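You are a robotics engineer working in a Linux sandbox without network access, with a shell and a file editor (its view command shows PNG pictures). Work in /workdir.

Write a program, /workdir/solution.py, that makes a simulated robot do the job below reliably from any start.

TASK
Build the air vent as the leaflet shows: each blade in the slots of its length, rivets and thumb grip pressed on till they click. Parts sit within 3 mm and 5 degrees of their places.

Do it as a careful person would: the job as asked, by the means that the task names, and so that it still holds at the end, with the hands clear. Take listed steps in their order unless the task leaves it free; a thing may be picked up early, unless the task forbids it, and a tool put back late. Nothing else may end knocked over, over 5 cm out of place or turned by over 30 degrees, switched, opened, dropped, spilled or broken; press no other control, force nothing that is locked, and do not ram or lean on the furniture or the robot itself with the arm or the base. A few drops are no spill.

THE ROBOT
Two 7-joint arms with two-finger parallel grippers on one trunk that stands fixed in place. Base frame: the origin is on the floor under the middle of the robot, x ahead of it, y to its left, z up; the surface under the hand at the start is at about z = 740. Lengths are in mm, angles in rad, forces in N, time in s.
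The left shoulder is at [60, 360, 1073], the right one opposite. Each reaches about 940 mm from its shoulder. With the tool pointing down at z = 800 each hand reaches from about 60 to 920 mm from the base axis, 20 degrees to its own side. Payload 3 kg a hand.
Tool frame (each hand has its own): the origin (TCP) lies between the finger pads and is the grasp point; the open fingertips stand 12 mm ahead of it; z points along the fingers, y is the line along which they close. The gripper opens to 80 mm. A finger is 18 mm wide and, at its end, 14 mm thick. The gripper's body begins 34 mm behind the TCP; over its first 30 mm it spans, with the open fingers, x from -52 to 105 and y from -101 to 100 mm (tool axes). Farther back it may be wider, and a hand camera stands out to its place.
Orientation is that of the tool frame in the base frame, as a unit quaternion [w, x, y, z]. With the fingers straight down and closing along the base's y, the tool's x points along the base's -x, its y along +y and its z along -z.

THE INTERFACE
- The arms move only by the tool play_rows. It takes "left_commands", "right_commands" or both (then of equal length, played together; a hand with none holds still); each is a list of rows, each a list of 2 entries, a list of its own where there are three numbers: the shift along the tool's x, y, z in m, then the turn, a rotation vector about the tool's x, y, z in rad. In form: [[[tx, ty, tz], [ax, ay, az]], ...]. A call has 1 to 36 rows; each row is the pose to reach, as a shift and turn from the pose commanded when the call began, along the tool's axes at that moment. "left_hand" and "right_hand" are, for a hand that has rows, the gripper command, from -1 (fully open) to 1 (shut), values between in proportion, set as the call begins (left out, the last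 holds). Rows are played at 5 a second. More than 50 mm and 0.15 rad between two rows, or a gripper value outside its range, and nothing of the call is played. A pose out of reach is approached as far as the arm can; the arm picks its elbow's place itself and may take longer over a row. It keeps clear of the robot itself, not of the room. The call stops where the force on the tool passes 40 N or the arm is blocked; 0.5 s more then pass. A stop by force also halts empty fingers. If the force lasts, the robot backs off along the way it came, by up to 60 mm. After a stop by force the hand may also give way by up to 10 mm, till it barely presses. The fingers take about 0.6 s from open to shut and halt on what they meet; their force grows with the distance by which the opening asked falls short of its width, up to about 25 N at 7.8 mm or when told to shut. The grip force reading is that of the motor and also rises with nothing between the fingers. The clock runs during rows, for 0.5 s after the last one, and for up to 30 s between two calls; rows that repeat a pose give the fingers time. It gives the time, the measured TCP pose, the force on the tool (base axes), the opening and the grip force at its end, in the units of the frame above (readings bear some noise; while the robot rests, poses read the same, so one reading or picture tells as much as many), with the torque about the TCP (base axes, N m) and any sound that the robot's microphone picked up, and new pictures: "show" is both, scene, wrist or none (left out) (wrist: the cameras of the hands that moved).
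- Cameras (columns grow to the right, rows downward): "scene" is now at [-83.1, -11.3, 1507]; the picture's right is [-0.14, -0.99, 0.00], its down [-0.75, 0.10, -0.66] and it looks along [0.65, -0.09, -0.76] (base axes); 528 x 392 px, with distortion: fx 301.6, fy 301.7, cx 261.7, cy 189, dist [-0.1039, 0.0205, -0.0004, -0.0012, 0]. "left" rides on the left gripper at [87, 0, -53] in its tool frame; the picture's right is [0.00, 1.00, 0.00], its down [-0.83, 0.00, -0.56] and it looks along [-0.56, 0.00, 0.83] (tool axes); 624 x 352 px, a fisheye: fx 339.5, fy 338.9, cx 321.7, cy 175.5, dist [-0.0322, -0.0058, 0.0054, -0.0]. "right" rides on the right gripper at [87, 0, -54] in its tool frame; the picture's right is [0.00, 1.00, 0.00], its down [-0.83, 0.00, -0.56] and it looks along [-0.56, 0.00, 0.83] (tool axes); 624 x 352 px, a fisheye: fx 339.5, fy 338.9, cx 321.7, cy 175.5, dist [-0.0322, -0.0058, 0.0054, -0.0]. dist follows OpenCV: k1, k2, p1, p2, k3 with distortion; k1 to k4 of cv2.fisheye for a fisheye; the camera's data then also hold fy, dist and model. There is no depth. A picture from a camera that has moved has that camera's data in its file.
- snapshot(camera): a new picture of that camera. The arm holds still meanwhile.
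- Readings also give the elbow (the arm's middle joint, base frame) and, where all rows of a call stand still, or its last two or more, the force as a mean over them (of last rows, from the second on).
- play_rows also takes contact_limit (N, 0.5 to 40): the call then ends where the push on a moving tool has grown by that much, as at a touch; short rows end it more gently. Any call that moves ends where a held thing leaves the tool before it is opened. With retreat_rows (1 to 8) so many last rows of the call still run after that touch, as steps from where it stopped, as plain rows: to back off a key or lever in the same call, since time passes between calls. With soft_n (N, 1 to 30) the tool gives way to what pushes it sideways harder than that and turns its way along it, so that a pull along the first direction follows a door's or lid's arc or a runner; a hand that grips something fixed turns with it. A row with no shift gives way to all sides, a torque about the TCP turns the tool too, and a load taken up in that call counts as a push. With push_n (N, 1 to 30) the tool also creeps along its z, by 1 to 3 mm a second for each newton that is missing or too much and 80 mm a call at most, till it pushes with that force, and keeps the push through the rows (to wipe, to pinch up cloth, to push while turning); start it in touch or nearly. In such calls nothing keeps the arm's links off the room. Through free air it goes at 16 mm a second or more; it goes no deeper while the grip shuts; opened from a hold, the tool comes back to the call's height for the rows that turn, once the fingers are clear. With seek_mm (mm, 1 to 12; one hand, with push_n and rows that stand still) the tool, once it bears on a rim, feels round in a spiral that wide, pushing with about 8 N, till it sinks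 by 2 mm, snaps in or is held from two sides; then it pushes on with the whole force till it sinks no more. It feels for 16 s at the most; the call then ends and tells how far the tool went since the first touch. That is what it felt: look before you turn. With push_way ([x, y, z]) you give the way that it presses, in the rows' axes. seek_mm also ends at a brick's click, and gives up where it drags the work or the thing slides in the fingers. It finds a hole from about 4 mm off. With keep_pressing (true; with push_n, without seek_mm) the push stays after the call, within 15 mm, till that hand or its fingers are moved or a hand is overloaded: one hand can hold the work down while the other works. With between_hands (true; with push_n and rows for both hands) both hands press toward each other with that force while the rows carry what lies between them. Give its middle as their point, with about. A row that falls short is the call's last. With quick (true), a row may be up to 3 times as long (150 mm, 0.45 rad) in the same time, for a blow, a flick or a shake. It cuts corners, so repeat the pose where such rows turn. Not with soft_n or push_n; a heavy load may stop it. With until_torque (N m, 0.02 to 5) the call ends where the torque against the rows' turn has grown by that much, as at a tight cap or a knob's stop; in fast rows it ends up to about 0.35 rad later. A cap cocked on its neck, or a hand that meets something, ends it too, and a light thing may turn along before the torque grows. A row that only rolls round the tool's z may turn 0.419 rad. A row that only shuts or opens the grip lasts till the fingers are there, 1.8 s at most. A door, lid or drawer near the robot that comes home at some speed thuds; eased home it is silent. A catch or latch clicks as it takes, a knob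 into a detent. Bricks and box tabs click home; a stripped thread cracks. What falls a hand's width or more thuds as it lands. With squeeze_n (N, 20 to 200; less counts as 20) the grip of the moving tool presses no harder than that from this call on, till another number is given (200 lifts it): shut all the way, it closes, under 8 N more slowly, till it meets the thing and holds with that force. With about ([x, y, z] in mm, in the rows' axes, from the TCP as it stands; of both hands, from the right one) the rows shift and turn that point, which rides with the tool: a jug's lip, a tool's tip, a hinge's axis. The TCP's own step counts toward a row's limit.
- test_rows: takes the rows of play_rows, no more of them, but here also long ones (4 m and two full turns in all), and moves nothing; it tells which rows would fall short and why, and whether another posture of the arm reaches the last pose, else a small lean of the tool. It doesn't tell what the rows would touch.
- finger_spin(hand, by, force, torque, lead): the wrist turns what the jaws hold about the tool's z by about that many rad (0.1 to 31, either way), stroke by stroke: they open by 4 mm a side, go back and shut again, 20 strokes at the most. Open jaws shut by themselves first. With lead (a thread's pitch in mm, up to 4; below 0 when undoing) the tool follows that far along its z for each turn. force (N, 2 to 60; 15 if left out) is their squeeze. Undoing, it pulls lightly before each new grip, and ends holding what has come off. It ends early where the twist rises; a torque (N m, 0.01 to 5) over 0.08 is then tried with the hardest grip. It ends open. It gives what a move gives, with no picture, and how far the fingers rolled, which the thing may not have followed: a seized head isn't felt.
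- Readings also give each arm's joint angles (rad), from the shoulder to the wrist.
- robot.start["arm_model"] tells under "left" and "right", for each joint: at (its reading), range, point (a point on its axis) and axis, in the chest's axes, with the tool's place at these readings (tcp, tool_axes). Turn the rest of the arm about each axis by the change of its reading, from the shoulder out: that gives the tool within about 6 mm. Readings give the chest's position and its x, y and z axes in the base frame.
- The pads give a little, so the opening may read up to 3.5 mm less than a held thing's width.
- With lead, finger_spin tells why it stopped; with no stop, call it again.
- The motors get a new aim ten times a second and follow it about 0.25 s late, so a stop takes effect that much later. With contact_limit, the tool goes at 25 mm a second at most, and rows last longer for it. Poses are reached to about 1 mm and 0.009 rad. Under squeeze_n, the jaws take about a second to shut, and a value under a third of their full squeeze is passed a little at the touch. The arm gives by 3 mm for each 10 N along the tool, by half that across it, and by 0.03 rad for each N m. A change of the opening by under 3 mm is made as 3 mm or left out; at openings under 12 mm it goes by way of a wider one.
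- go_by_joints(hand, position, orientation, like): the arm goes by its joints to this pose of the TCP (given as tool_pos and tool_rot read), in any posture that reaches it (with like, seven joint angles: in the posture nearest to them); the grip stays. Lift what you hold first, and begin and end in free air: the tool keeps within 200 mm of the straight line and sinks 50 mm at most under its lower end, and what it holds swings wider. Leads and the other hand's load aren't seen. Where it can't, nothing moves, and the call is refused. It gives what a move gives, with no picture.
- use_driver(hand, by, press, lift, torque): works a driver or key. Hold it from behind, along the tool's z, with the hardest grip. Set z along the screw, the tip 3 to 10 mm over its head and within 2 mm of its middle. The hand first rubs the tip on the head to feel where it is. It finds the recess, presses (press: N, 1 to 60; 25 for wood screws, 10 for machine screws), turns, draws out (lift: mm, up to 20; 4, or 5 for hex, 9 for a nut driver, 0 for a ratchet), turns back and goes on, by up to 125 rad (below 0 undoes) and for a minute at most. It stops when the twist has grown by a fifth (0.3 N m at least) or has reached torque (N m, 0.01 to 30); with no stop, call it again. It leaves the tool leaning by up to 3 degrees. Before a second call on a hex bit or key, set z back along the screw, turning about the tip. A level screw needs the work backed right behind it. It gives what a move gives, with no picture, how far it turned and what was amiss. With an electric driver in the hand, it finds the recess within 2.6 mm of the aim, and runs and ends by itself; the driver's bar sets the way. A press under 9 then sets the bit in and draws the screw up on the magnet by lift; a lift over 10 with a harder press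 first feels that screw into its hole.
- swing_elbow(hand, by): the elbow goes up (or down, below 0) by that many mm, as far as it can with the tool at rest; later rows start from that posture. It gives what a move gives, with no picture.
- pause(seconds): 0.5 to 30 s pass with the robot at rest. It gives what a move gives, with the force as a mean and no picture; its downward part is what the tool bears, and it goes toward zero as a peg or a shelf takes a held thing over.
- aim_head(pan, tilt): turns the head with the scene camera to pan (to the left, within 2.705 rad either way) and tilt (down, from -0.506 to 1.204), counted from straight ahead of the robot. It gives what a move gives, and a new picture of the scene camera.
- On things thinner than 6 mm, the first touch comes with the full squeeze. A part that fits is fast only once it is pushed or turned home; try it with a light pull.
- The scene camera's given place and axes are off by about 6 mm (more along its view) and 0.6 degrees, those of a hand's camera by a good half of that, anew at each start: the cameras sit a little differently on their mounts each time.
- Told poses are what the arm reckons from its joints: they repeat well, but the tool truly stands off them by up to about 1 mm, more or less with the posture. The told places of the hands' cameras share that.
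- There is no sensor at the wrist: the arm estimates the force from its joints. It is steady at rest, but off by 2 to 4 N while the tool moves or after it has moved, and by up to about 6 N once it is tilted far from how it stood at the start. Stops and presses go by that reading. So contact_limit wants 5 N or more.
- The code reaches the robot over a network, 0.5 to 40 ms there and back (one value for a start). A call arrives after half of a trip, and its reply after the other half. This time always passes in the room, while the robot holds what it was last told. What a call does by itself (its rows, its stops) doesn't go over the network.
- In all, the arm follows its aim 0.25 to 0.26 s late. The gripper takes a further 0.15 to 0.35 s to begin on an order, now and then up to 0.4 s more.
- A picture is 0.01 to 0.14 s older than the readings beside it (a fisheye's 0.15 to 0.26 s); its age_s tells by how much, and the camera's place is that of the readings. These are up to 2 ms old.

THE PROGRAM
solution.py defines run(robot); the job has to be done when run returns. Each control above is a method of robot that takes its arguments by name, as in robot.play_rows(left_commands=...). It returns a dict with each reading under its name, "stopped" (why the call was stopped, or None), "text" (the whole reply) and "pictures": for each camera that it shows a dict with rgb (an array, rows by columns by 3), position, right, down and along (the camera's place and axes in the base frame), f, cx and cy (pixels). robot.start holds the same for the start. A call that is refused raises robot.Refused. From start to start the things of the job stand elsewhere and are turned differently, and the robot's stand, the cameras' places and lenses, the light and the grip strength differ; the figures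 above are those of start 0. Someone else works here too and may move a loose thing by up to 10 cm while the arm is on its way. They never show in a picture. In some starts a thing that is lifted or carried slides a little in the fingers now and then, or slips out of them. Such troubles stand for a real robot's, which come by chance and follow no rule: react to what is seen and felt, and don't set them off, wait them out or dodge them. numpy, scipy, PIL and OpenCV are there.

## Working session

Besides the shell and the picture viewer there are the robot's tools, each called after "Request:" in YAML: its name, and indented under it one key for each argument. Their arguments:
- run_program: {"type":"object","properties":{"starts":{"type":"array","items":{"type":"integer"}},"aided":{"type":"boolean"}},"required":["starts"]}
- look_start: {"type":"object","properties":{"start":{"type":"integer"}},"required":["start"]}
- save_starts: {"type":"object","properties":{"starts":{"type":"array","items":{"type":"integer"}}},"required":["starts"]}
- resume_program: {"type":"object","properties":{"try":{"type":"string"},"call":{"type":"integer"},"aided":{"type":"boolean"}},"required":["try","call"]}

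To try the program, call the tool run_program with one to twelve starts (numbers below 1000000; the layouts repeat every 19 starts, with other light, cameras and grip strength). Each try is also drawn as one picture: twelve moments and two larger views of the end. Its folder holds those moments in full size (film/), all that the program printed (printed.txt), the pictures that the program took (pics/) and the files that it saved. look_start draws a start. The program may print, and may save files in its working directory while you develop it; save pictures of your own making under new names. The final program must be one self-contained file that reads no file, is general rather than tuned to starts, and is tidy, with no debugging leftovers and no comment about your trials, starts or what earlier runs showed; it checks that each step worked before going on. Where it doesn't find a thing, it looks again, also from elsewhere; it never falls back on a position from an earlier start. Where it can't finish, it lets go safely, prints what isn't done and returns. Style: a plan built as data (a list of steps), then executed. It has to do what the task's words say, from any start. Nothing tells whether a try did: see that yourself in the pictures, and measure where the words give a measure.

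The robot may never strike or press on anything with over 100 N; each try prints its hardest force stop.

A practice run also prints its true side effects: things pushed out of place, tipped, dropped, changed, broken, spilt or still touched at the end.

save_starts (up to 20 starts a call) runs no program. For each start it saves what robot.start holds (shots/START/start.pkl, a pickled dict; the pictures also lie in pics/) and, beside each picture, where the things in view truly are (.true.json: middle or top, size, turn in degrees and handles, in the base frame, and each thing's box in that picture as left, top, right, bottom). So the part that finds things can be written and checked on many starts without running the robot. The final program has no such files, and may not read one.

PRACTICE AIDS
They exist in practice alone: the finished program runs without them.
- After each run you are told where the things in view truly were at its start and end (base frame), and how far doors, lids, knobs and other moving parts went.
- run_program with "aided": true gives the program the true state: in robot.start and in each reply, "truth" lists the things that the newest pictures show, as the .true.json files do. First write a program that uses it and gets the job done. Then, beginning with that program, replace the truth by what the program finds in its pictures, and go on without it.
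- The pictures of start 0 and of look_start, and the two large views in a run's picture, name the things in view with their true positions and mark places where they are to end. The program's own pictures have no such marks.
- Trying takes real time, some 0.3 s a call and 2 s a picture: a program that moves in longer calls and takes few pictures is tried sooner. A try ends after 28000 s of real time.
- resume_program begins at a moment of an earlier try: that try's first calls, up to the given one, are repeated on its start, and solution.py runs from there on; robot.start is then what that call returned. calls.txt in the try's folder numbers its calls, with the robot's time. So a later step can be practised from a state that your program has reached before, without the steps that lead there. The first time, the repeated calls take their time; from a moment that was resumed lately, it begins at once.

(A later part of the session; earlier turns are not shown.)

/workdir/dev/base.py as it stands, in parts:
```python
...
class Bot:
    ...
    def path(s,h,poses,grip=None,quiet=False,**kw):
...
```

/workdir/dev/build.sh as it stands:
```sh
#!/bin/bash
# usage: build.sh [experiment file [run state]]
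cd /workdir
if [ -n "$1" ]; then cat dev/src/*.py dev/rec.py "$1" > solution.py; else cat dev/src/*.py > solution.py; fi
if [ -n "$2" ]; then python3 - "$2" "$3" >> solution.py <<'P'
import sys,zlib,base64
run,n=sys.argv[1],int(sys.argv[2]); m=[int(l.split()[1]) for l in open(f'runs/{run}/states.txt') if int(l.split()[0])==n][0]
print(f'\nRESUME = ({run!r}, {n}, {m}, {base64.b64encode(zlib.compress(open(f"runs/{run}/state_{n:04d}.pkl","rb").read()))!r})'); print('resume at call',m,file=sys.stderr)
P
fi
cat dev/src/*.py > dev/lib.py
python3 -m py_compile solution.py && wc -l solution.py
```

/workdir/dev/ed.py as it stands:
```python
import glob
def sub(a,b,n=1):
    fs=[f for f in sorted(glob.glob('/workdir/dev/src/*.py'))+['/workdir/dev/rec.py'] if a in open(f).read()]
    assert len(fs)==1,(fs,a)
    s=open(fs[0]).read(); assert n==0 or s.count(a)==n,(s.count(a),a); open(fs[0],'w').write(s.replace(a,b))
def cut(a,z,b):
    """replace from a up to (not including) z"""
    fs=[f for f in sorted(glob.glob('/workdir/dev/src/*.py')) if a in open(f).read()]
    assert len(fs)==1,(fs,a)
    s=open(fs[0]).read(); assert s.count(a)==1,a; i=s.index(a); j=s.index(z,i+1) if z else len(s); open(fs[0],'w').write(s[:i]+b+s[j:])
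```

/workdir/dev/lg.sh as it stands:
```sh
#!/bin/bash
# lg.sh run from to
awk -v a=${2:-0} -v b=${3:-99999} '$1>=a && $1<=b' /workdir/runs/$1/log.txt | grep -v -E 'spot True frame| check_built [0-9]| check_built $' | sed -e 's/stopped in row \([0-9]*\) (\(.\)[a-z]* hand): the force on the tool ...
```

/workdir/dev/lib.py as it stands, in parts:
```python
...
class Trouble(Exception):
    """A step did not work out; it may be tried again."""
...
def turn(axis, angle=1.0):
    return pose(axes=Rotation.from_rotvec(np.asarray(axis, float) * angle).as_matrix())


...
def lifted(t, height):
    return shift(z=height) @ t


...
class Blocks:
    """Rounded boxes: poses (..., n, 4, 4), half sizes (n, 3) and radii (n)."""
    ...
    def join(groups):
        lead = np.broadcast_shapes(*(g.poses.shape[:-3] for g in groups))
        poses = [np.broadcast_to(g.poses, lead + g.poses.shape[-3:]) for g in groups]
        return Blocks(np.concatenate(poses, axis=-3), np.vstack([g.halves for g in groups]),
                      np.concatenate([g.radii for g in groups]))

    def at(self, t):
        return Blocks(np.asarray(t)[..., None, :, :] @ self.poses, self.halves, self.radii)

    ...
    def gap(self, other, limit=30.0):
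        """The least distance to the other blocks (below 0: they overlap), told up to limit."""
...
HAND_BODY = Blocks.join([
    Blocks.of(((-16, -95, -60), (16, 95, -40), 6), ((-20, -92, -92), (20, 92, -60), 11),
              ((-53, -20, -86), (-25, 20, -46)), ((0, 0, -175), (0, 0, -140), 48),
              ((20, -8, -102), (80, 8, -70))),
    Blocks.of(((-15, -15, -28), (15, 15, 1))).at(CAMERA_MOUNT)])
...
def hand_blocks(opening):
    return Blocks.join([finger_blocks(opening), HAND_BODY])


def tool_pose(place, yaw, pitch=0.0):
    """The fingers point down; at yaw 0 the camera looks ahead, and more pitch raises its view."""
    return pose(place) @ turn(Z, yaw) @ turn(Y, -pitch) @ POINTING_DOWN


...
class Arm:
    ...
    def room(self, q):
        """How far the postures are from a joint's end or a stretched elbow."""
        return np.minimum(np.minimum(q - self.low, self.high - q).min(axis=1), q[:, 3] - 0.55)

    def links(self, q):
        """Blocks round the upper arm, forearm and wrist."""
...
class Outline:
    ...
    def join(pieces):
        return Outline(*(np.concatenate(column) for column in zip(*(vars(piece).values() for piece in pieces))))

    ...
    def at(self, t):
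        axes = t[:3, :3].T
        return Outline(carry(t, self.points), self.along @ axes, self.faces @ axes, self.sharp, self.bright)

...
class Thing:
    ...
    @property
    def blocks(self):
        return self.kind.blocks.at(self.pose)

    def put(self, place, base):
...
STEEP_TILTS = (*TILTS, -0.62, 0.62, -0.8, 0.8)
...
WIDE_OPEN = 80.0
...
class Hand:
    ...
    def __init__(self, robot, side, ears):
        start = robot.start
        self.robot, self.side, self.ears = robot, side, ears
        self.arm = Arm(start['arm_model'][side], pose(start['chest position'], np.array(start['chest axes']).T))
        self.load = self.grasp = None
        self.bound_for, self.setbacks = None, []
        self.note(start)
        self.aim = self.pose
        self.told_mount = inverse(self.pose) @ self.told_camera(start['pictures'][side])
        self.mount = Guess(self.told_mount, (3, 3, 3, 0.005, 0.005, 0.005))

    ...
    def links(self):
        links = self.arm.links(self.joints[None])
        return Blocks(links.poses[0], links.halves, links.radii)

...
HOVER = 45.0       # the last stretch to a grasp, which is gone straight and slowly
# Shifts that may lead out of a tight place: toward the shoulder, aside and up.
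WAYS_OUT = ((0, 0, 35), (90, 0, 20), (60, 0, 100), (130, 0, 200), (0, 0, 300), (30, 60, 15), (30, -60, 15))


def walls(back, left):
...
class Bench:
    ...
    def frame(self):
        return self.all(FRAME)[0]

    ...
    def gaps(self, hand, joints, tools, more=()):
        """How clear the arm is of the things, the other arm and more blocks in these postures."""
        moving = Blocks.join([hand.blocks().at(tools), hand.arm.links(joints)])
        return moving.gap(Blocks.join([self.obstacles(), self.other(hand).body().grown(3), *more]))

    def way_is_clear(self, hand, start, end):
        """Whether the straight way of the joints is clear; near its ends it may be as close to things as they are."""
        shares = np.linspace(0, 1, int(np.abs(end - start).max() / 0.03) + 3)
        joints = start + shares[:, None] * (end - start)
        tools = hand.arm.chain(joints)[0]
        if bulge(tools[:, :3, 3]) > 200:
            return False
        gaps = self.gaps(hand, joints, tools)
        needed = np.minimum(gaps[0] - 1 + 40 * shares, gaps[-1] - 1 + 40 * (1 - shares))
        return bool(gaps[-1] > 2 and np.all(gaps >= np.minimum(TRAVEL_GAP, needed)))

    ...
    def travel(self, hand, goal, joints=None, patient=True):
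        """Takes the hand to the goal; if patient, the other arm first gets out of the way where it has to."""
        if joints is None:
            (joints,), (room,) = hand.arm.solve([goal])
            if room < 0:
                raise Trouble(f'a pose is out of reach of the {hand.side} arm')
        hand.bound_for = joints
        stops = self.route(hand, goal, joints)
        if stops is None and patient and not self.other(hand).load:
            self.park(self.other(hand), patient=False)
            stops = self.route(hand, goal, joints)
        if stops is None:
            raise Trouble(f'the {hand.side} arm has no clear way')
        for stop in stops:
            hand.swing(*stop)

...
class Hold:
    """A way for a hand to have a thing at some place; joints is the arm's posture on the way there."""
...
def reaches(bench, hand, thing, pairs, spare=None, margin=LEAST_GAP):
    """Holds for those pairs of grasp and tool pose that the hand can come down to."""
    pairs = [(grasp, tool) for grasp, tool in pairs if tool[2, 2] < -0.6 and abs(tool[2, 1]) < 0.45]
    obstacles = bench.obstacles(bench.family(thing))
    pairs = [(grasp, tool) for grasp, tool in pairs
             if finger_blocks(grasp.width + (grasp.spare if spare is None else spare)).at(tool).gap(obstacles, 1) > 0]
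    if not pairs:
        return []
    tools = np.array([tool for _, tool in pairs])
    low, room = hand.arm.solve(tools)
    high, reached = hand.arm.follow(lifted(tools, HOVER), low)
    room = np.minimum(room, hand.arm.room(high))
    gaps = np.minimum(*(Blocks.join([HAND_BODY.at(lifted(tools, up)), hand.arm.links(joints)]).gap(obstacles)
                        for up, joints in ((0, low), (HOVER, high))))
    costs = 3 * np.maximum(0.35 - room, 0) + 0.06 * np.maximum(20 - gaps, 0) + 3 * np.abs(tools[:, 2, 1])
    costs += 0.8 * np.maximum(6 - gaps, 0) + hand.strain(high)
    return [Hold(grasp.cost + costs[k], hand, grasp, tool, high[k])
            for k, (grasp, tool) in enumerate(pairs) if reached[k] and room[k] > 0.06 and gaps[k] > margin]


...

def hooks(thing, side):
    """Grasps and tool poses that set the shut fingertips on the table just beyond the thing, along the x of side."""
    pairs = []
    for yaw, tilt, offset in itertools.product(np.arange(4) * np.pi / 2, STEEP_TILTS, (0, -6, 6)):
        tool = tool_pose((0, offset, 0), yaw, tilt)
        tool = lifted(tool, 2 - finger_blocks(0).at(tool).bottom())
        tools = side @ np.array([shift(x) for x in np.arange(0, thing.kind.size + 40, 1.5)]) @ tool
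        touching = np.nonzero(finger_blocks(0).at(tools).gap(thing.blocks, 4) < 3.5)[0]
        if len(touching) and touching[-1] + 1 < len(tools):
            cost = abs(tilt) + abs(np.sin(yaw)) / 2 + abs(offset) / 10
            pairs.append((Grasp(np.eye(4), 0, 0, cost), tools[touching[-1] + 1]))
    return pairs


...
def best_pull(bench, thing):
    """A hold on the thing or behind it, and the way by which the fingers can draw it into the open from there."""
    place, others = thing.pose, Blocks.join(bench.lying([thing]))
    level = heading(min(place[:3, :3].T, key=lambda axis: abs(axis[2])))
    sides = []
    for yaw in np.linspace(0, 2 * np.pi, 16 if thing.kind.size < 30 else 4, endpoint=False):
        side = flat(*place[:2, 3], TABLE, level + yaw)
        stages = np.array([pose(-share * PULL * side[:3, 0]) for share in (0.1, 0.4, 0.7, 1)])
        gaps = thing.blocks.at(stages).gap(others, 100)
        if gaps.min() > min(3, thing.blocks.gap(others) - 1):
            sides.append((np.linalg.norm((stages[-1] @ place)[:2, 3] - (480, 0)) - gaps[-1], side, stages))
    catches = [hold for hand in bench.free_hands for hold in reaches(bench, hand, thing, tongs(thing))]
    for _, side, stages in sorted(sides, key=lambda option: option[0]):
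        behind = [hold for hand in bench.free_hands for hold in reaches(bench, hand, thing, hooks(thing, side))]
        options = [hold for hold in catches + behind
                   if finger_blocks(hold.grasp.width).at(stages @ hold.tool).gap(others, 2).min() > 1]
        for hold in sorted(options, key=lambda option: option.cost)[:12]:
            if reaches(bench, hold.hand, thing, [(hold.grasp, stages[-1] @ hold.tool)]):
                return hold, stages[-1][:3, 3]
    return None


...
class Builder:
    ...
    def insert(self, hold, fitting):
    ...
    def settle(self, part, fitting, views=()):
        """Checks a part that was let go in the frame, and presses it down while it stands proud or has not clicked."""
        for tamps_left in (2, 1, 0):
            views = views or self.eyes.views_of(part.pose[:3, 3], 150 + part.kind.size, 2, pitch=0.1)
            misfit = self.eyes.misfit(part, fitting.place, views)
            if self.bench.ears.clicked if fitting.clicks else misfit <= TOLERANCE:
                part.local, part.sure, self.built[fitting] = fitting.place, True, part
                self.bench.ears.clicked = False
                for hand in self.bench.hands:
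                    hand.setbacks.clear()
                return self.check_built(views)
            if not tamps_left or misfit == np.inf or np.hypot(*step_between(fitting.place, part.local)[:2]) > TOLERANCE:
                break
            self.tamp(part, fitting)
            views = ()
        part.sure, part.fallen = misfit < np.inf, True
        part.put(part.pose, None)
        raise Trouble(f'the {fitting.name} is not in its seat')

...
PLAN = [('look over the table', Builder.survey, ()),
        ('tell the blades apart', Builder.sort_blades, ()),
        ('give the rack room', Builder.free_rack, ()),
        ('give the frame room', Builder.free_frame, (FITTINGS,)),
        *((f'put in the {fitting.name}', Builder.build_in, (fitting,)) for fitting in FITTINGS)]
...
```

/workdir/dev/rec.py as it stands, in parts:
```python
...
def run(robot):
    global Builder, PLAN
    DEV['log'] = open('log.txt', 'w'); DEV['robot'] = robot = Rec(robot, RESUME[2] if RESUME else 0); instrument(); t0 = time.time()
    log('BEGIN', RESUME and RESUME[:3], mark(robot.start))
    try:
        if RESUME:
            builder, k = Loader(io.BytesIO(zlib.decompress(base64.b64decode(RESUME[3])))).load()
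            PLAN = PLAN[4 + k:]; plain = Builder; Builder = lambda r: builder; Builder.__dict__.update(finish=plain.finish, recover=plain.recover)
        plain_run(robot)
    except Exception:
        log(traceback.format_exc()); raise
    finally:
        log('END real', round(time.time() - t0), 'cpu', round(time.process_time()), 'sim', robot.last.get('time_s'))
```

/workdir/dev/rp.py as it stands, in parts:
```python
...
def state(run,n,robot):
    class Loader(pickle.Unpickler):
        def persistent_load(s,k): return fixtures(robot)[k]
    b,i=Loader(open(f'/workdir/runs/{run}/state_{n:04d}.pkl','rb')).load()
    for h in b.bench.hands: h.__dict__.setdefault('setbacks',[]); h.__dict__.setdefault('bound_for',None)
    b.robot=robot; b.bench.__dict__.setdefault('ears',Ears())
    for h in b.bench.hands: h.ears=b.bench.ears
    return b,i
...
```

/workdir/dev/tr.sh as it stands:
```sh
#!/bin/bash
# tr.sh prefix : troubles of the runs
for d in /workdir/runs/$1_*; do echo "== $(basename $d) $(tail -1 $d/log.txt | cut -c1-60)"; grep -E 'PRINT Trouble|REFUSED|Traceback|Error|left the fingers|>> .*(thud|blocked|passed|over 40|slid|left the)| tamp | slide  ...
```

```bash
cd /workdir && python3 - <<'P'
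import sys; sys.path.insert(0,'/workdir/dev')
from ed import *
sub('''        shares = np.linspace(0, 1, int(np.abs(end - start).max() / 0.03) + 3)
''','''        length = np.abs(end - start).max()
        shares = np.linspace(0, 1, int(length / 0.03) + 3)
''',1)
sub('''        needed = np.minimum(gaps[0] - 1 + 40 * shares, gaps[-1] - 1 + 40 * (1 - shares))
''','''        widening = 40 * min(length, 1) * shares
        needed = np.minimum(gaps[0] + widening, gaps[-1] + widening[::-1]) - 1
''',1)
sub('''    gaps = np.minimum(*(Blocks.join([HAND_BODY.at(lifted(tools, up)), hand.arm.links(joints)]).gap(obstacles)
                        for up, joints in ((0, low), (HOVER, high))))
''','''    gaps = np.minimum(*(Blocks.join([body.at(lifted(tools, up)), hand.arm.links(joints)]).gap(obstacles)
                        for body, up, joints in ((HAND_BODY, 0, low), (hand_blocks(WIDE_OPEN), HOVER, high))))
''',1)
sub('''def hooks(thing, side):
''','''def hooks(thing, side, rolls):
''',1)
sub('''    for yaw, tilt, offset in itertools.product(np.arange(4) * np.pi / 2, STEEP_TILTS, (0, -6, 6)):
        tool = tool_pose((0, offset, 0), yaw, tilt)
''','''    for yaw, tilt, roll, offset in itertools.product(np.arange(4) * np.pi / 2, STEEP_TILTS, rolls, (0, -6, 6)):
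        tool = tool_pose((0, offset, 0), yaw, tilt) @ turn(X, roll)
''',1)
sub('''    for _, side, stages in sorted(sides, key=lambda option: option[0]):
        behind = [hold for hand in bench.free_hands for hold in reaches(bench, hand, thing, hooks(thing, side))]
''','''    for rolls, (_, side, stages) in itertools.product(((0,), (-0.45, 0.45)), sorted(sides, key=lambda way: way[0])):
        behind = [hold for hand in bench.free_hands for hold in reaches(bench, hand, thing, hooks(thing, side, rolls))]
''',1)
P
dev/build.sh dev/e0.py; cd dev; export OMP_NUM_THREADS=1 OPENBLAS_NUM_THREADS=1; (timeout 560 python3 -u c64.py NONE > /tmp/a.txt 2>&1 &  python3 c64.py NOROUTE 2>&1 | cut -c1-150; wait; cut -c1-150 /tmp/a.txt)
```

```text
2537 solution.py
   body 9.0 fingers 30.0 [30.] [-0.01  1.27 -0.02  0.95 -0.72  0.3  -2.19] [ 0.63 -0.22 -0.75] [-0.33 -0.95  0.  ]
      0 [False] [ 9. 20. 20. 15. 12. 12. 13. 18.] False
      1 [False] [ 9. 19. 21. 16. 13. 13. 12.  4.] False
      5 [ True] [ 9.  6.  3.  9. 15. 22. 29. 30.] False
      6 [ True] [ 9. 11. 13. 17. 26. 30. 30. 30.] True
      7 [False] [ 9. 20. 21. 15. 12. 12. 14. 18.] False
181 rivet [ 933. -369.] [ 148. -334.] -19 NOROUTE -> NOROUTE 3
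   body 8.8 fingers 30.0 [30.] [-0.05  1.26  0.11  0.85 -0.21  0.72  0.25] [ 0.31 -0.04 -0.95] [0.14 0.99 0.  ]
      0 [False] [9. 8. 8. 7. 6. 6. 5. 4.] False
      5 [ True] [ 9.  5.  6. 12. 18. 24. 30. 30.] False
      6 [ True] [ 9.  9. 10. 19. 22. 22. 22. 22.] True
      7 [False] [ 9.  9.  9. 12. 18. 20. 20. 19.] False
182 rivet [ 912. -350.] [ 155. -309.] 172 NOROUTE -> NOROUTE 4
   body 6.0 fingers 20.8 [30.] [ 0.11  1.28 -0.07  0.95 -0.87  0.22 -2.02] [ 0.7  -0.15 -0.7 ] [-0.21 -0.98 -0.  ]
      6 [ True] [6. 6. 5. 5. 5. 5. 6. 6.] False
176 rivet [ 925. -257.] [ 150. -308.] 145 NOROUTE -> NOROUTE 6
   body 6.4 fingers 30.0 [30.] [ 0.02  1.15  0.07  1.08 -0.35  0.54  0.55] [ 0.4  -0.1  -0.91] [ 0.24  0.97 -0.  ]
      0 [False] [ 6. 17. 17.  9.  4.  2.  2.  4.] False
      1 [False] [ 6. 15. 20. 14.  9.  6.  5.  1.] False
      5 [ True] [ 6.  3.  5. 11. 18. 24. 30. 30.] False
      6 [ True] [ 6.  8. 10. 18. 27. 30. 30. 30.] True
178 thumb grip [ 895. -312.] [ 145. -319.] -14 NOROUTE -> NOROUTE 3
176 rivet [ 936. -289.] [ 159. -340.] -21 NOROUTE -> pick 2
   body 6.7 fingers 30.0 [6.46] [-0.09  1.25  0.13  0.82 -0.19  0.89  0.25] [ 0.19 -0.04 -0.98] [0.21 0.98 0.  ]
      0 [False] [6. 6. 5. 5. 4. 3. 2. 2.] True
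      6 [ True] [ 6.  8.  9.  9. 10. 11. 11. 13.] True
      7 [False] [6. 7. 7. 7. 7. 7. 7. 7.] False
172 thumb grip [ 882. -392.] [ 137. -277.] -169 NOROUTE -> NOROUTE 7
173 thumb grip [ 877. -327.] [  44. -256.] 78 pull NOROUTE -> pull pick 1
176 rivet [ 888. -272.] [ 112. -321.] -11 NOROUTE -> pullh pick 4
   body 8.1 fingers 30.0 [30.] [ 0.16  1.24  0.06  0.87 -0.44  0.72  0.88] [ 0.37 -0.17 -0.91] [0.41 0.91 0.  ]
      0 [False] [ 8. 16.  8.  4.  3.  5. 11.  7.] False
      5 [ True] [ 8.  6.  4.  1.  5. 12. 18. 26.] False
      6 [ True] [ 8. 11. 13. 16. 18. 24. 27. 28.] True
189 thumb grip [ 896. -222.] [ 131. -313.] 156 NOROUTE -> NOROUTE 3
188 rivet [ 841. -294.] [ 106. -296.] 53 NOROUTE -> pick 2
   body 3.2 fingers 30.0 [30.] [ 0.01  1.35 -0.05  0.86 -0.59  0.17 -2.4 ] [ 0.71 -0.13 -0.7 ] [-0.18 -0.98 -0.  ]
      0 [False] [ 3. 13. 19. 14. 12. 12. 13.  4.] False
      6 [ True] [ 3.  4.  5.  8. 17. 26. 30. 30.] True
      7 [False] [ 3. 13. 19. 15. 13. 13. 15. 19.] False
181 rivet [ 939. -340.] [ 152. -304.] -123 NOROUTE -> NOROUTE 8
182 thumb grip [ 819. -295.] [  61. -255.] -131 NOROUTE -> pull pick 2
   body 11.1 fingers 30.0 [23.41] [-0.11  1.13  0.06  1.12 -0.32  0.51  0.49] [ 0.39 -0.13 -0.91] [0.33 0.95 0.  ]
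      6 [ True] [11. 13. 15. 16. 18. 20. 25. 30.] True
      7 [False] [11. 26. 15.  7.  3.  2.  4.  9.] False
172 thumb grip [ 891. -418.] [ 148. -302.] -109 NOROUTE -> NOROUTE 4
178 rivet [ 899. -303.] [ 149. -309.] -29 NOROUTE -> pick 2
   body 10.8 fingers 30.0 [26.05] [-0.01  1.19  0.07  1.   -0.33  0.57  0.52] [ 0.39 -0.11 -0.91] [ 0.28  0.96 -0.  ]
      0 [False] [11. 18. 10.  4.  1.  0.  2.  6.] False
      5 [ True] [11.  8.  4.  0.  1.  7. 13. 19.] False
      6 [ True] [11. 12. 14. 15. 16. 19. 27. 28.] True
      7 [False] [11. 18. 10.  4.  1.  0.  2.  6.] False
182 rivet [ 905. -345.] [ 147. -304.] 74 NOROUTE -> NOROUTE 4
{'NOROUTE': 9, 'pick': 6}
172 thumb grip [ 877. -369.] [ 131. -254.] 8 NONE -> NONE 12
183 thumb grip [ 943. -226.] [ 128. -275.] -121 NONE -> NONE 17
183 rivet [ 943. -198.] [ 130. -246.] 167 NONE -> NONE 15
189 thumb grip [ 922. -171.] [ 155. -261.] 95 NONE -> NONE 12
188 rivet [ 893. -245.] [ 157. -247.] 169 NONE -> NONE 14
176 thumb grip [ 927. -240.] [ 153. -291.] 139 NONE -> NONE 18
173 thumb grip [ 915. -372.] [  78. -304.] -177 pull NONE -> pullh NONE 25
187 rivet [ 873. -182.] [ 145. -249.] -78 NONE -> pullhR pull pick 17
   body 4.0 fingers 19.9 [11.58] [ 0.02  1.28  0.14  1.05 -0.24  0.02 -3.08] [ 0.71  0.13 -0.7 ] [ 0.18 -0.98 -0.  ]
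      6 [ True] [4. 4. 3. 3. 3. 2. 4. 4.] False
188 thumb grip [ 879. -250.] [ 143. -252.] -158 NONE -> pullhR NOROUTE 20
173 thumb grip [ 928. -364.] [  92. -297.] -59 NONE -> pullhR pull pick 14
173 rivet [ 917. -334.] [  84. -266.] -76 NONE -> NONE 21
189 rivet [ 923. -169.] [ 156. -259.] 43 NONE -> NONE 16
173 rivet [ 939. -328.] [ 106. -262.] 67 NONE -> NONE 18
183 thumb grip [ 944. -214.] [ 130. -262.] -92 NONE -> NONE 14
176 rivet [ 899. -212.] [ 127. -261.] -25 NONE -> NONE 17
173 rivet [ 931. -312.] [  99. -245.] 114 NONE -> NONE 14
181 rivet [ 913. -304.] [ 124. -270.] -160 NONE -> pullhR pick 15
176 thumb grip [ 905. -203.] [ 133. -252.] -101 NONE -> NONE 11
173 thumb grip [ 917. -329.] [  83. -261.] -165 NONE -> pullhR NONE 30
183 thumb grip [ 920. -226.] [ 106. -273.] 166 NONE -> pullhR NONE 35
183 rivet [ 916. -245.] [ 101. -292.] 100 NONE -> pullhR pick 17
183 thumb grip [ 931. -245.] [ 115. -293.] 106 NONE -> NONE 20
172 thumb grip [ 895. -369.] [ 149. -253.] 17 NONE -> NONE 12
176 rivet [ 913. -203.] [ 141. -253.] -146 NONE -> NONE 16
173 thumb grip [ 940. -396.] [ 101. -329.] -124 pull NONE -> pullh NONE 21
173 rivet [ 928. -352.] [  93. -285.] -109 NONE -> pullhR pull pick 20
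181 thumb grip [ 928. -321.] [ 140. -286.] 86 NONE -> pullhR pick 12
180 rivet [ 937. -239.] [ 147. -308.] -18 NONE -> NONE 25
176 thumb grip [ 900. -211.] [ 128. -260.] -133 NONE -> NONE 12
180 thumb grip [ 908. -188.] [ 113. -260.] 119 NONE -> pullhR NONE 26
172 thumb grip [ 878. -380.] [ 132. -265.] 5 NONE -> pullhR pull pick 15
```

```bash
cd /workdir && python3 - <<'P'
import sys; sys.path.insert(0,'/workdir/dev')
from ed import *
sub('''WAYS_OUT = ((0, 0, 35), (90, 0, 20), (60, 0, 100), (130, 0, 200), (0, 0, 300), (30, 60, 15), (30, -60, 15))
''','''WAYS_OUT = ((0, 0, 35), (90, 0, 20), (60, 0, 100), (130, 0, 200), (0, 0, 300),
            (40, 55, 15), (40, -55, 15), (-15, 65, 15), (-15, -65, 15))
''',1)
P
dev/build.sh dev/e0.py; cd dev; export OMP_NUM_THREADS=1 OPENBLAS_NUM_THREADS=1; python3 c64.py NOROUTE 2>&1 | cut -c1-150; cat /workdir/runs/031_start180/states.txt | cut -c1-20 | tail -12
```

```text
2538 solution.py
181 rivet [ 933. -369.] [ 148. -334.] -19 NOROUTE -> pick 3
   body 8.8 fingers 30.0 [30.] [-0.05  1.26  0.11  0.85 -0.21  0.72  0.25] [ 0.31 -0.04 -0.95] [0.14 0.99 0.  ]
      0 [False] [9. 8. 8. 7. 6. 6. 5. 4.] False
      5 [ True] [ 9.  5.  6. 12. 18. 24. 30. 30.] False
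      6 [ True] [ 9.  9. 10. 19. 22. 22. 22. 22.] True
      7 [False] [ 9.  9.  9. 12. 18. 20. 20. 19.] False
182 rivet [ 912. -350.] [ 155. -309.] 172 NOROUTE -> NOROUTE 5
   body 6.0 fingers 20.8 [30.] [ 0.11  1.28 -0.07  0.95 -0.87  0.22 -2.02] [ 0.7  -0.15 -0.7 ] [-0.21 -0.98 -0.  ]
      6 [ True] [6. 6. 5. 5. 5. 5. 6. 6.] False
176 rivet [ 925. -257.] [ 150. -308.] 145 NOROUTE -> NOROUTE 8
178 thumb grip [ 895. -312.] [ 145. -319.] -14 NOROUTE -> pick 2
176 rivet [ 936. -289.] [ 159. -340.] -21 NOROUTE -> pick 3
   body 6.7 fingers 30.0 [6.46] [-0.09  1.25  0.13  0.82 -0.19  0.89  0.25] [ 0.19 -0.04 -0.98] [0.21 0.98 0.  ]
      0 [False] [6. 6. 5. 5. 4. 3. 2. 2.] True
      6 [ True] [ 6.  8.  9.  9. 10. 11. 11. 13.] True
      7 [False] [6. 7. 7. 7. 7. 7. 7. 7.] False
172 thumb grip [ 882. -392.] [ 137. -277.] -169 NOROUTE -> NOROUTE 8
173 thumb grip [ 877. -327.] [  44. -256.] 78 pull NOROUTE -> pull pick 1
176 rivet [ 888. -272.] [ 112. -321.] -11 NOROUTE -> pullh pick 6
189 thumb grip [ 896. -222.] [ 131. -313.] 156 NOROUTE -> pick 3
188 rivet [ 841. -294.] [ 106. -296.] 53 NOROUTE -> pick 3
181 rivet [ 939. -340.] [ 152. -304.] -123 NOROUTE -> pull pick 11
182 thumb grip [ 819. -295.] [  61. -255.] -131 NOROUTE -> pull pick 2
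172 thumb grip [ 891. -418.] [ 148. -302.] -109 NOROUTE -> pick 3
178 rivet [ 899. -303.] [ 149. -309.] -29 NOROUTE -> pick 3
182 rivet [ 905. -345.] [ 147. -304.] 74 NOROUTE -> pick 4
{'pick': 12, 'NOROUTE': 3}
623 622 [[580.1,21.6
631 631 [[580.1,21.6
645 645 [[459.3,-227
671 670 [[542.9,84.3
687 686 [[542.8,84.2
690 690 [[430.1,359.
692 692 [[430.1,359.
694 694 [[430.1,359.
696 696 [[430.1,359.
698 698 [[430.1,359.
700 700 [[430.1,359.
702 702 [[430.1,359.
```

```bash
cd /workdir && grep -c "PRINT Trouble.*no clear way" runs/0[23]*/log.txt | grep -v ":0"; grep -h "PRINT Trouble" runs/02[2-9]*/log.txt runs/03*/log.txt | sed 's/^[0-9]* *PRINT Trouble: //; s/[0-9]\+/N/g; s/at the [a-z]* end of the [a-z]* keeper rail//; s/black\|silver//' | grep -v DROP | sort | uniq -c | sort -rn | head -30
```

```text
runs/021_start34/log.txt:5
runs/021_start38/log.txt:5
runs/021_start39/log.txt:1
runs/023_start103/log.txt:8
runs/031_start180/log.txt:8
     35 there is no way to pick up the  N mm blade.
     18 the  N mm blade is no longer held.
      8 the thumb grip met something N mm above its seat.
      8 the rivet is no longer held.
      8 the right arm has no clear way.
      8 the left arm has no clear way.
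      7 there is no way to pick up the thumb grip.
      7 there is no way to pick up the keeper rail.
      7 there is no place to look from.
      7 the keeper rail is not where it was.
      6 the rivet is not where it was.
      6 the keeper rail is no longer held.
      6 the  N mm blade is not where it was.
      4 the thumb grip is not where it was.
      4 the  N mm blade is not in its seat.
      3 the frame is not where it was.
      3 the  N mm blade does not show in the fingers as it should.
      2 the rivet does not show in the fingers as it should.
      2 the rivet  met something N mm above its seat.
      2 the fingers did not close on the  N mm blade.
      2 the  N mm blade met something N mm above its seat.
      2 the  N mm blade has shifted too far in the fingers.
      2 the  N mm blade has not gone in at both ends.
      2 the  N mm blade has left its seat.
      1 the thumb grip is not in its seat.
      1 the thumb grip is no longer held.
      1 the second keeper rail has left its seat.
      1 the rivet has shifted too far in the fingers.
      1 the rivet  is not in its seat.
      1 the right hand was stopped: stopped (right hand): the held thing left the tool; the commanded pose is now the measured one.
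```

```bash
cd /workdir && python3 - <<'P'
import sys; sys.path.insert(0,'/workdir/dev')
from ed import *
sub('''        self.bound_for, self.setbacks = None, []
''','''        self.bound_for, self.setbacks, self.dead_ends = None, [], []
''',1)
sub('''    def blocks(self):
        """The hand with what it holds, in the tool's frame."""
''','''    def barred(self, joints):
        """Whether the posture is much like one to which no way was found."""
        return any(np.abs(joints - dead_end).max() < 0.1 for dead_end in self.dead_ends)

    def blocks(self):
        """The hand with what it holds, in the tool's frame."""
''',1)
sub('''        if stops is None:
            raise Trouble(f'the {hand.side} arm has no clear way')
''','''        if stops is None:
            hand.dead_ends.append(joints)
            raise Trouble(f'the {hand.side} arm has no clear way')
''',1)
sub('''    return [Hold(grasp.cost + costs[k], hand, grasp, tool, high[k])
            for k, (grasp, tool) in enumerate(pairs) if reached[k] and room[k] > 0.06 and gaps[k] > margin]
''','''    return [Hold(grasp.cost + costs[k], hand, grasp, tool, high[k]) for k, (grasp, tool) in enumerate(pairs)
            if reached[k] and room[k] > 0.06 and gaps[k] > margin and not hand.barred(high[k])]
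''',1)
sub('''                    hand.setbacks.clear()
''','''                    hand.setbacks, hand.dead_ends = [], []
''',1)
P
sed -i "s/h.__dict__.setdefault('setbacks',\[\]);/h.__dict__.setdefault('setbacks',[]); h.__dict__.setdefault('dead_ends',[]);/" dev/rp.py
python3 - <<'P'
s=open('/workdir/dev/rec.py').read()
s=s.replace("            PLAN = PLAN[4 + k:];","            for h in builder.bench.hands: h.__dict__.setdefault('dead_ends', [])\n            PLAN = PLAN[4 + k:];")
open('/workdir/dev/rec.py','w').write(s)
P
dev/build.sh dev/e0.py 031_start180 687; dev/lg.sh 031_start183 560 650 170; dev/lg.sh 031_start184 135 175 170
```

```text
2546 solution.py
564 hand_over right cost 0.0 w5.4 (460.0,-200.0,805.0 -90.0) tilt 0.79 left cost 0.0 w13 (0.0,0.0,9.6 180.0) tilt 0.00
569 gauge_load (459.7,-182.5,811.2 -89.8) slip [-1.2 0. 0.4 0. -2.5 0. ] 0.85/49
572 gauge_load (460.0,-182.3,811.4 -89.8) slip [ -1.5 0. 0.4 -0. -68.3 0.1] 0.88/110
579 insert left cost 0.0 w13 (653.6,153.5,778.6 113.1) tilt 0.00 rivet at the wide end of the second keeper rail
586 gauge_seat 2 (643.3,78.7,758.1 83.0) slip [ 1.6 -0.1 -0.6 0.5 -33.2 0. ] 0.50/106
592 gauge_seat 2 (643.8,78.3,757.8 83.0) slip [ 1.6 -0.1 -0.6 0.5 -33.2 0. ] 0.45/100
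594 >> play_rows touch 6 l [[-0.3, 1.0, 1.3], [-1.6, -0.3, 1.5]]
595 >> play_rows touch 6 l [[0.1, 0.8, 1.6], [-1.6, -0.3, 1.4]]
598 >> play_rows touch 8 l [[0.5, 1.2, 0.2], [-0.6, -0.5, 1.2]]
601 >> play_rows touch 6 l [[-0.7, 1.0, 0.7], [-0.5, -0.9, 1.1]]
604 >> play_rows touch 7 l [[0.2, -0.7, 0.1], [-0.6, -0.8, 1.2]]
607 >> play_rows touch 5 l [[0.0, 1.2, 0.5], [-0.5, -0.9, 1.1]]
607 TROUBLE in lower the rivet at the wide end of the second keeper rail met something 19 mm above its seat
607 PRINT Trouble: the rivet at the wide end of the second keeper rail met something 19 mm above its seat.
607 recover
610 insert left cost 0.1 w13 (652.8,151.9,777.9 83.2) tilt 0.03 rivet at the wide end of the second keeper rail
616 gauge_seat 2 (643.1,78.6,758.1 82.4) slip [-1.2 0. 2.1 -0.2 -3.1 -0. ] 0.54/121
622 gauge_seat 2 (643.0,77.9,757.2 82.4) slip [ 0.1 -0. -0.1 0.6 -7.6 -0.1] 0.74/125 0.74/125
627 gauge_seat 2 (642.9,77.6,757.3 82.4) slip [ 0.3 -0.1 -0.2 0.9 -11.5 -0.1] 0.66/125 0.66/125
629 >> play_rows touch 33 l [[-0.7, -0.1, 1.1], [0.0, -0.2, 1.1]]
630 >> play_rows heard: snap [[-6.3, 1.6, 14.9], [0.0, -0.3, 1.1]]
631 press True [653.6 155.4 778.8] [-0.2 -0.4 0.4]
631 lower [-0.2 0.1 -0.1 -1.1 -2.1 -1.8] force [-0.2 -0.4 0.4] width 11.8
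639 settle rivet@(653.0,152.2,766.8 -97.5) rivet at the wide end of the second keeper rail 
639 misfit 1.25 [ 0.4 -0. 0.9 -1.5 40.1 -0. ] 0.90/91
639 PRINT Done: put in the rivet at the wide end of the second keeper rail.
639 locate rivet@(788.5,-391.5,746.5 60.0)
646 spot True rivet@(787.7,-388.7,746.5 63.9) 0.94/177 0.95/177 0.43/184
646 pick right cost 4.2 w5.4 (774.0,-382.0,754.1 153.9) tilt 0.00 rivet@(787.7,-388.7,746.5 63.9)
649 spot True rivet@(787.5,-389.0,746.5 63.8) 0.97/96
137 gauge_seat 2 (551.4,-83.8,753.4 176.3) slip [-0.8 0. 0. -1.4 1.4 -2.9] 0.76/426
143 gauge_seat 2 (551.6,-83.7,753.7 176.3) slip [-0.2 0. -0. -2.9 3.8 0.6] 0.53/351 0.53/351
148 gauge_seat 2 (551.3,-83.8,753.7 176.3) slip [ 0.2 0. -0.1 -3.7 2. 0.6] 0.53/365 0.53/365
150 >> play_rows touch 13 r [[-0.7, -1.3, 0.4], [-0.1, -1.1, 1.2]]
151 >> play_rows touch 8 r [[-0.8, -1.3, 0.4], [-0.9, -0.7, 0.5]]
154 >> play_rows stopped in row 1 (right hand): it sank and bears again, or is held from two sides; the commanded pose is now t [[-0.1, -1.0, 0.9], [0.7, -1.1, -0.1]]
155 TROUBLE in lower the 169 met something 4 mm above its seat
155 PRINT Trouble: the 169 met something 4 mm above its seat.
155 recover
158 insert right cost 0.1 w4 (518.6,-101.3,767.6 176.1) tilt 0.01 169
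166 gauge_seat 2 (549.1,-82.6,753.6 176.2) slip [-0. -0. 0.1 -0.3 -3.1 0.4] 0.68/379
172 gauge_seat 2 (549.0,-82.4,753.5 176.2) slip [-0.3 -0. 0.3 -1. -8. -0.5] 0.64/337 0.64/337
174 >> play_rows touch 33 r [[-0.3, -0.9, 1.7], [-0.9, -0.4, 1.2]]
174 lower [ 0.2 -0.2 -0.1 -0.5 3.5 -1.3] force [-0.9 -0.4 1.2] width 2.8resume at call 686
```

Request:
resume_program:
  try: "031_start180"
  call: 686

```text
start 180: the program ran to its end; ended at 1527 s after 106 calls; force stops 0; side effects: none; picture: runs/032_start180/film.png
truly, at the start (base frame, mm): vent frame middle [570.0, -4.0, 750.0], turned 152.0 degrees; black vent blade middle [623.0, 241.0, 758.0], turned -110.0 degrees; black vent blade middle [550.0, 268.0, 758.0], turned -110.0 degrees; black vent blade middle [672.0, 223.0, 758.0], turned -110.0 degrees; silver vent blade middle [599.0, 250.0, 760.0], turned -110.0 degrees; black vent blade middle [526.0, 277.0, 758.0], turned -110.0 degrees; black vent blade middle [648.0, 232.0, 758.0], turned -110.0 degrees; black vent blade middle [574.0, 259.0, 758.0], turned -110.0 degrees; keeper rail middle [717.0, -202.0, 744.0], turned -64.0 degrees; keeper rail middle [439.0, -221.0, 744.0], turned 44.0 degrees; push rivet middle [697.0, -278.0, 746.0], turned 47.0 degrees; push rivet middle [688.0, -399.0, 746.0], turned 19.0 degrees; push rivet middle [851.0, -242.0, 746.0], turned 103.0 degrees; push rivet middle [743.0, -55.0, 746.0], turned 50.0 degrees; red thumb grip middle [917.0, -227.0, 746.0], turned 45.0 degrees; blade rack middle [599.0, 250.0, 748.0], turned -110.0 degrees
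truly, at the end (base frame, mm): vent frame middle [568.0, -13.0, 750.0], turned 153.0 degrees; black vent blade middle [596.0, 41.0, 752.0], turned -27.0 degrees; black vent blade middle [587.0, 23.0, 752.0], turned -27.0 degrees; black vent blade middle [577.0, 5.0, 752.0], turned -27.0 degrees; silver vent blade middle [569.0, -13.0, 754.0], turned -27.0 degrees; black vent blade middle [559.0, -31.0, 752.0], turned -27.0 degrees; black vent blade middle [550.0, -49.0, 752.0], turned -27.0 degrees; black vent blade middle [541.0, -67.0, 752.0], turned -27.0 degrees; keeper rail middle [640.0, -50.0, 759.0], turned -16.0 degrees; keeper rail middle [496.0, 24.0, 759.0], turned -39.0 degrees; push rivet middle [543.0, 83.0, 761.0], turned -77.0 degrees; push rivet middle [449.0, -35.0, 761.0], turned 42.0 degrees; push rivet middle [620.0, -122.0, 761.0], turned -62.0 degrees; red thumb grip middle [569.0, -13.0, 763.0], turned 153.0 degrees
```

```bash
cd /workdir && dev/tr.sh 032; grep -h " slide " runs/0[23]*/log.txt | cut -c1-100 | sort -k3 | uniq | head -30; dev/build.sh dev/e0.py
```

```text
== 032_start180 792  END real 222 cpu 45 sim 1527.3
686 drag right cost 3.3 w16 (913.0,-232.7,756.8 21.9) tilt 0.80 thumb grip@(918.0,-227.7,746.5 -135.2)
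51  slide blade rack@(598.2,209.3,740.0 74.4) (588.6,212.0,740.0 74.4)
51  slide blade rack@(598.4,209.6,740.0 74.5) (588.8,212.2,740.0 74.5)
51  slide blade rack@(599.7,210.8,740.0 74.6) (590.0,213.4,740.0 74.6)
51  slide frame@(689.2,-69.1,754.0 -90.1) (689.2,-69.1,754.0 -101.6)
51  slide frame@(689.8,-68.5,754.0 -90.4) (675.8,-68.4,754.0 -90.4)
51  slide frame@(689.8,-69.1,754.0 -90.2) (689.8,-69.1,754.0 -101.7)
51  slide frame@(689.9,-68.7,754.0 -90.1) (689.9,-68.7,754.0 -101.5)
51  slide frame@(690.1,-69.5,754.0 -90.6) (690.1,-69.5,754.0 -102.1)
51  slide frame@(690.8,-66.8,754.0 -90.1) (690.8,-66.8,754.0 -101.5)
55   TROUBLE in slide the frame is not where it was
2544 solution.py
```

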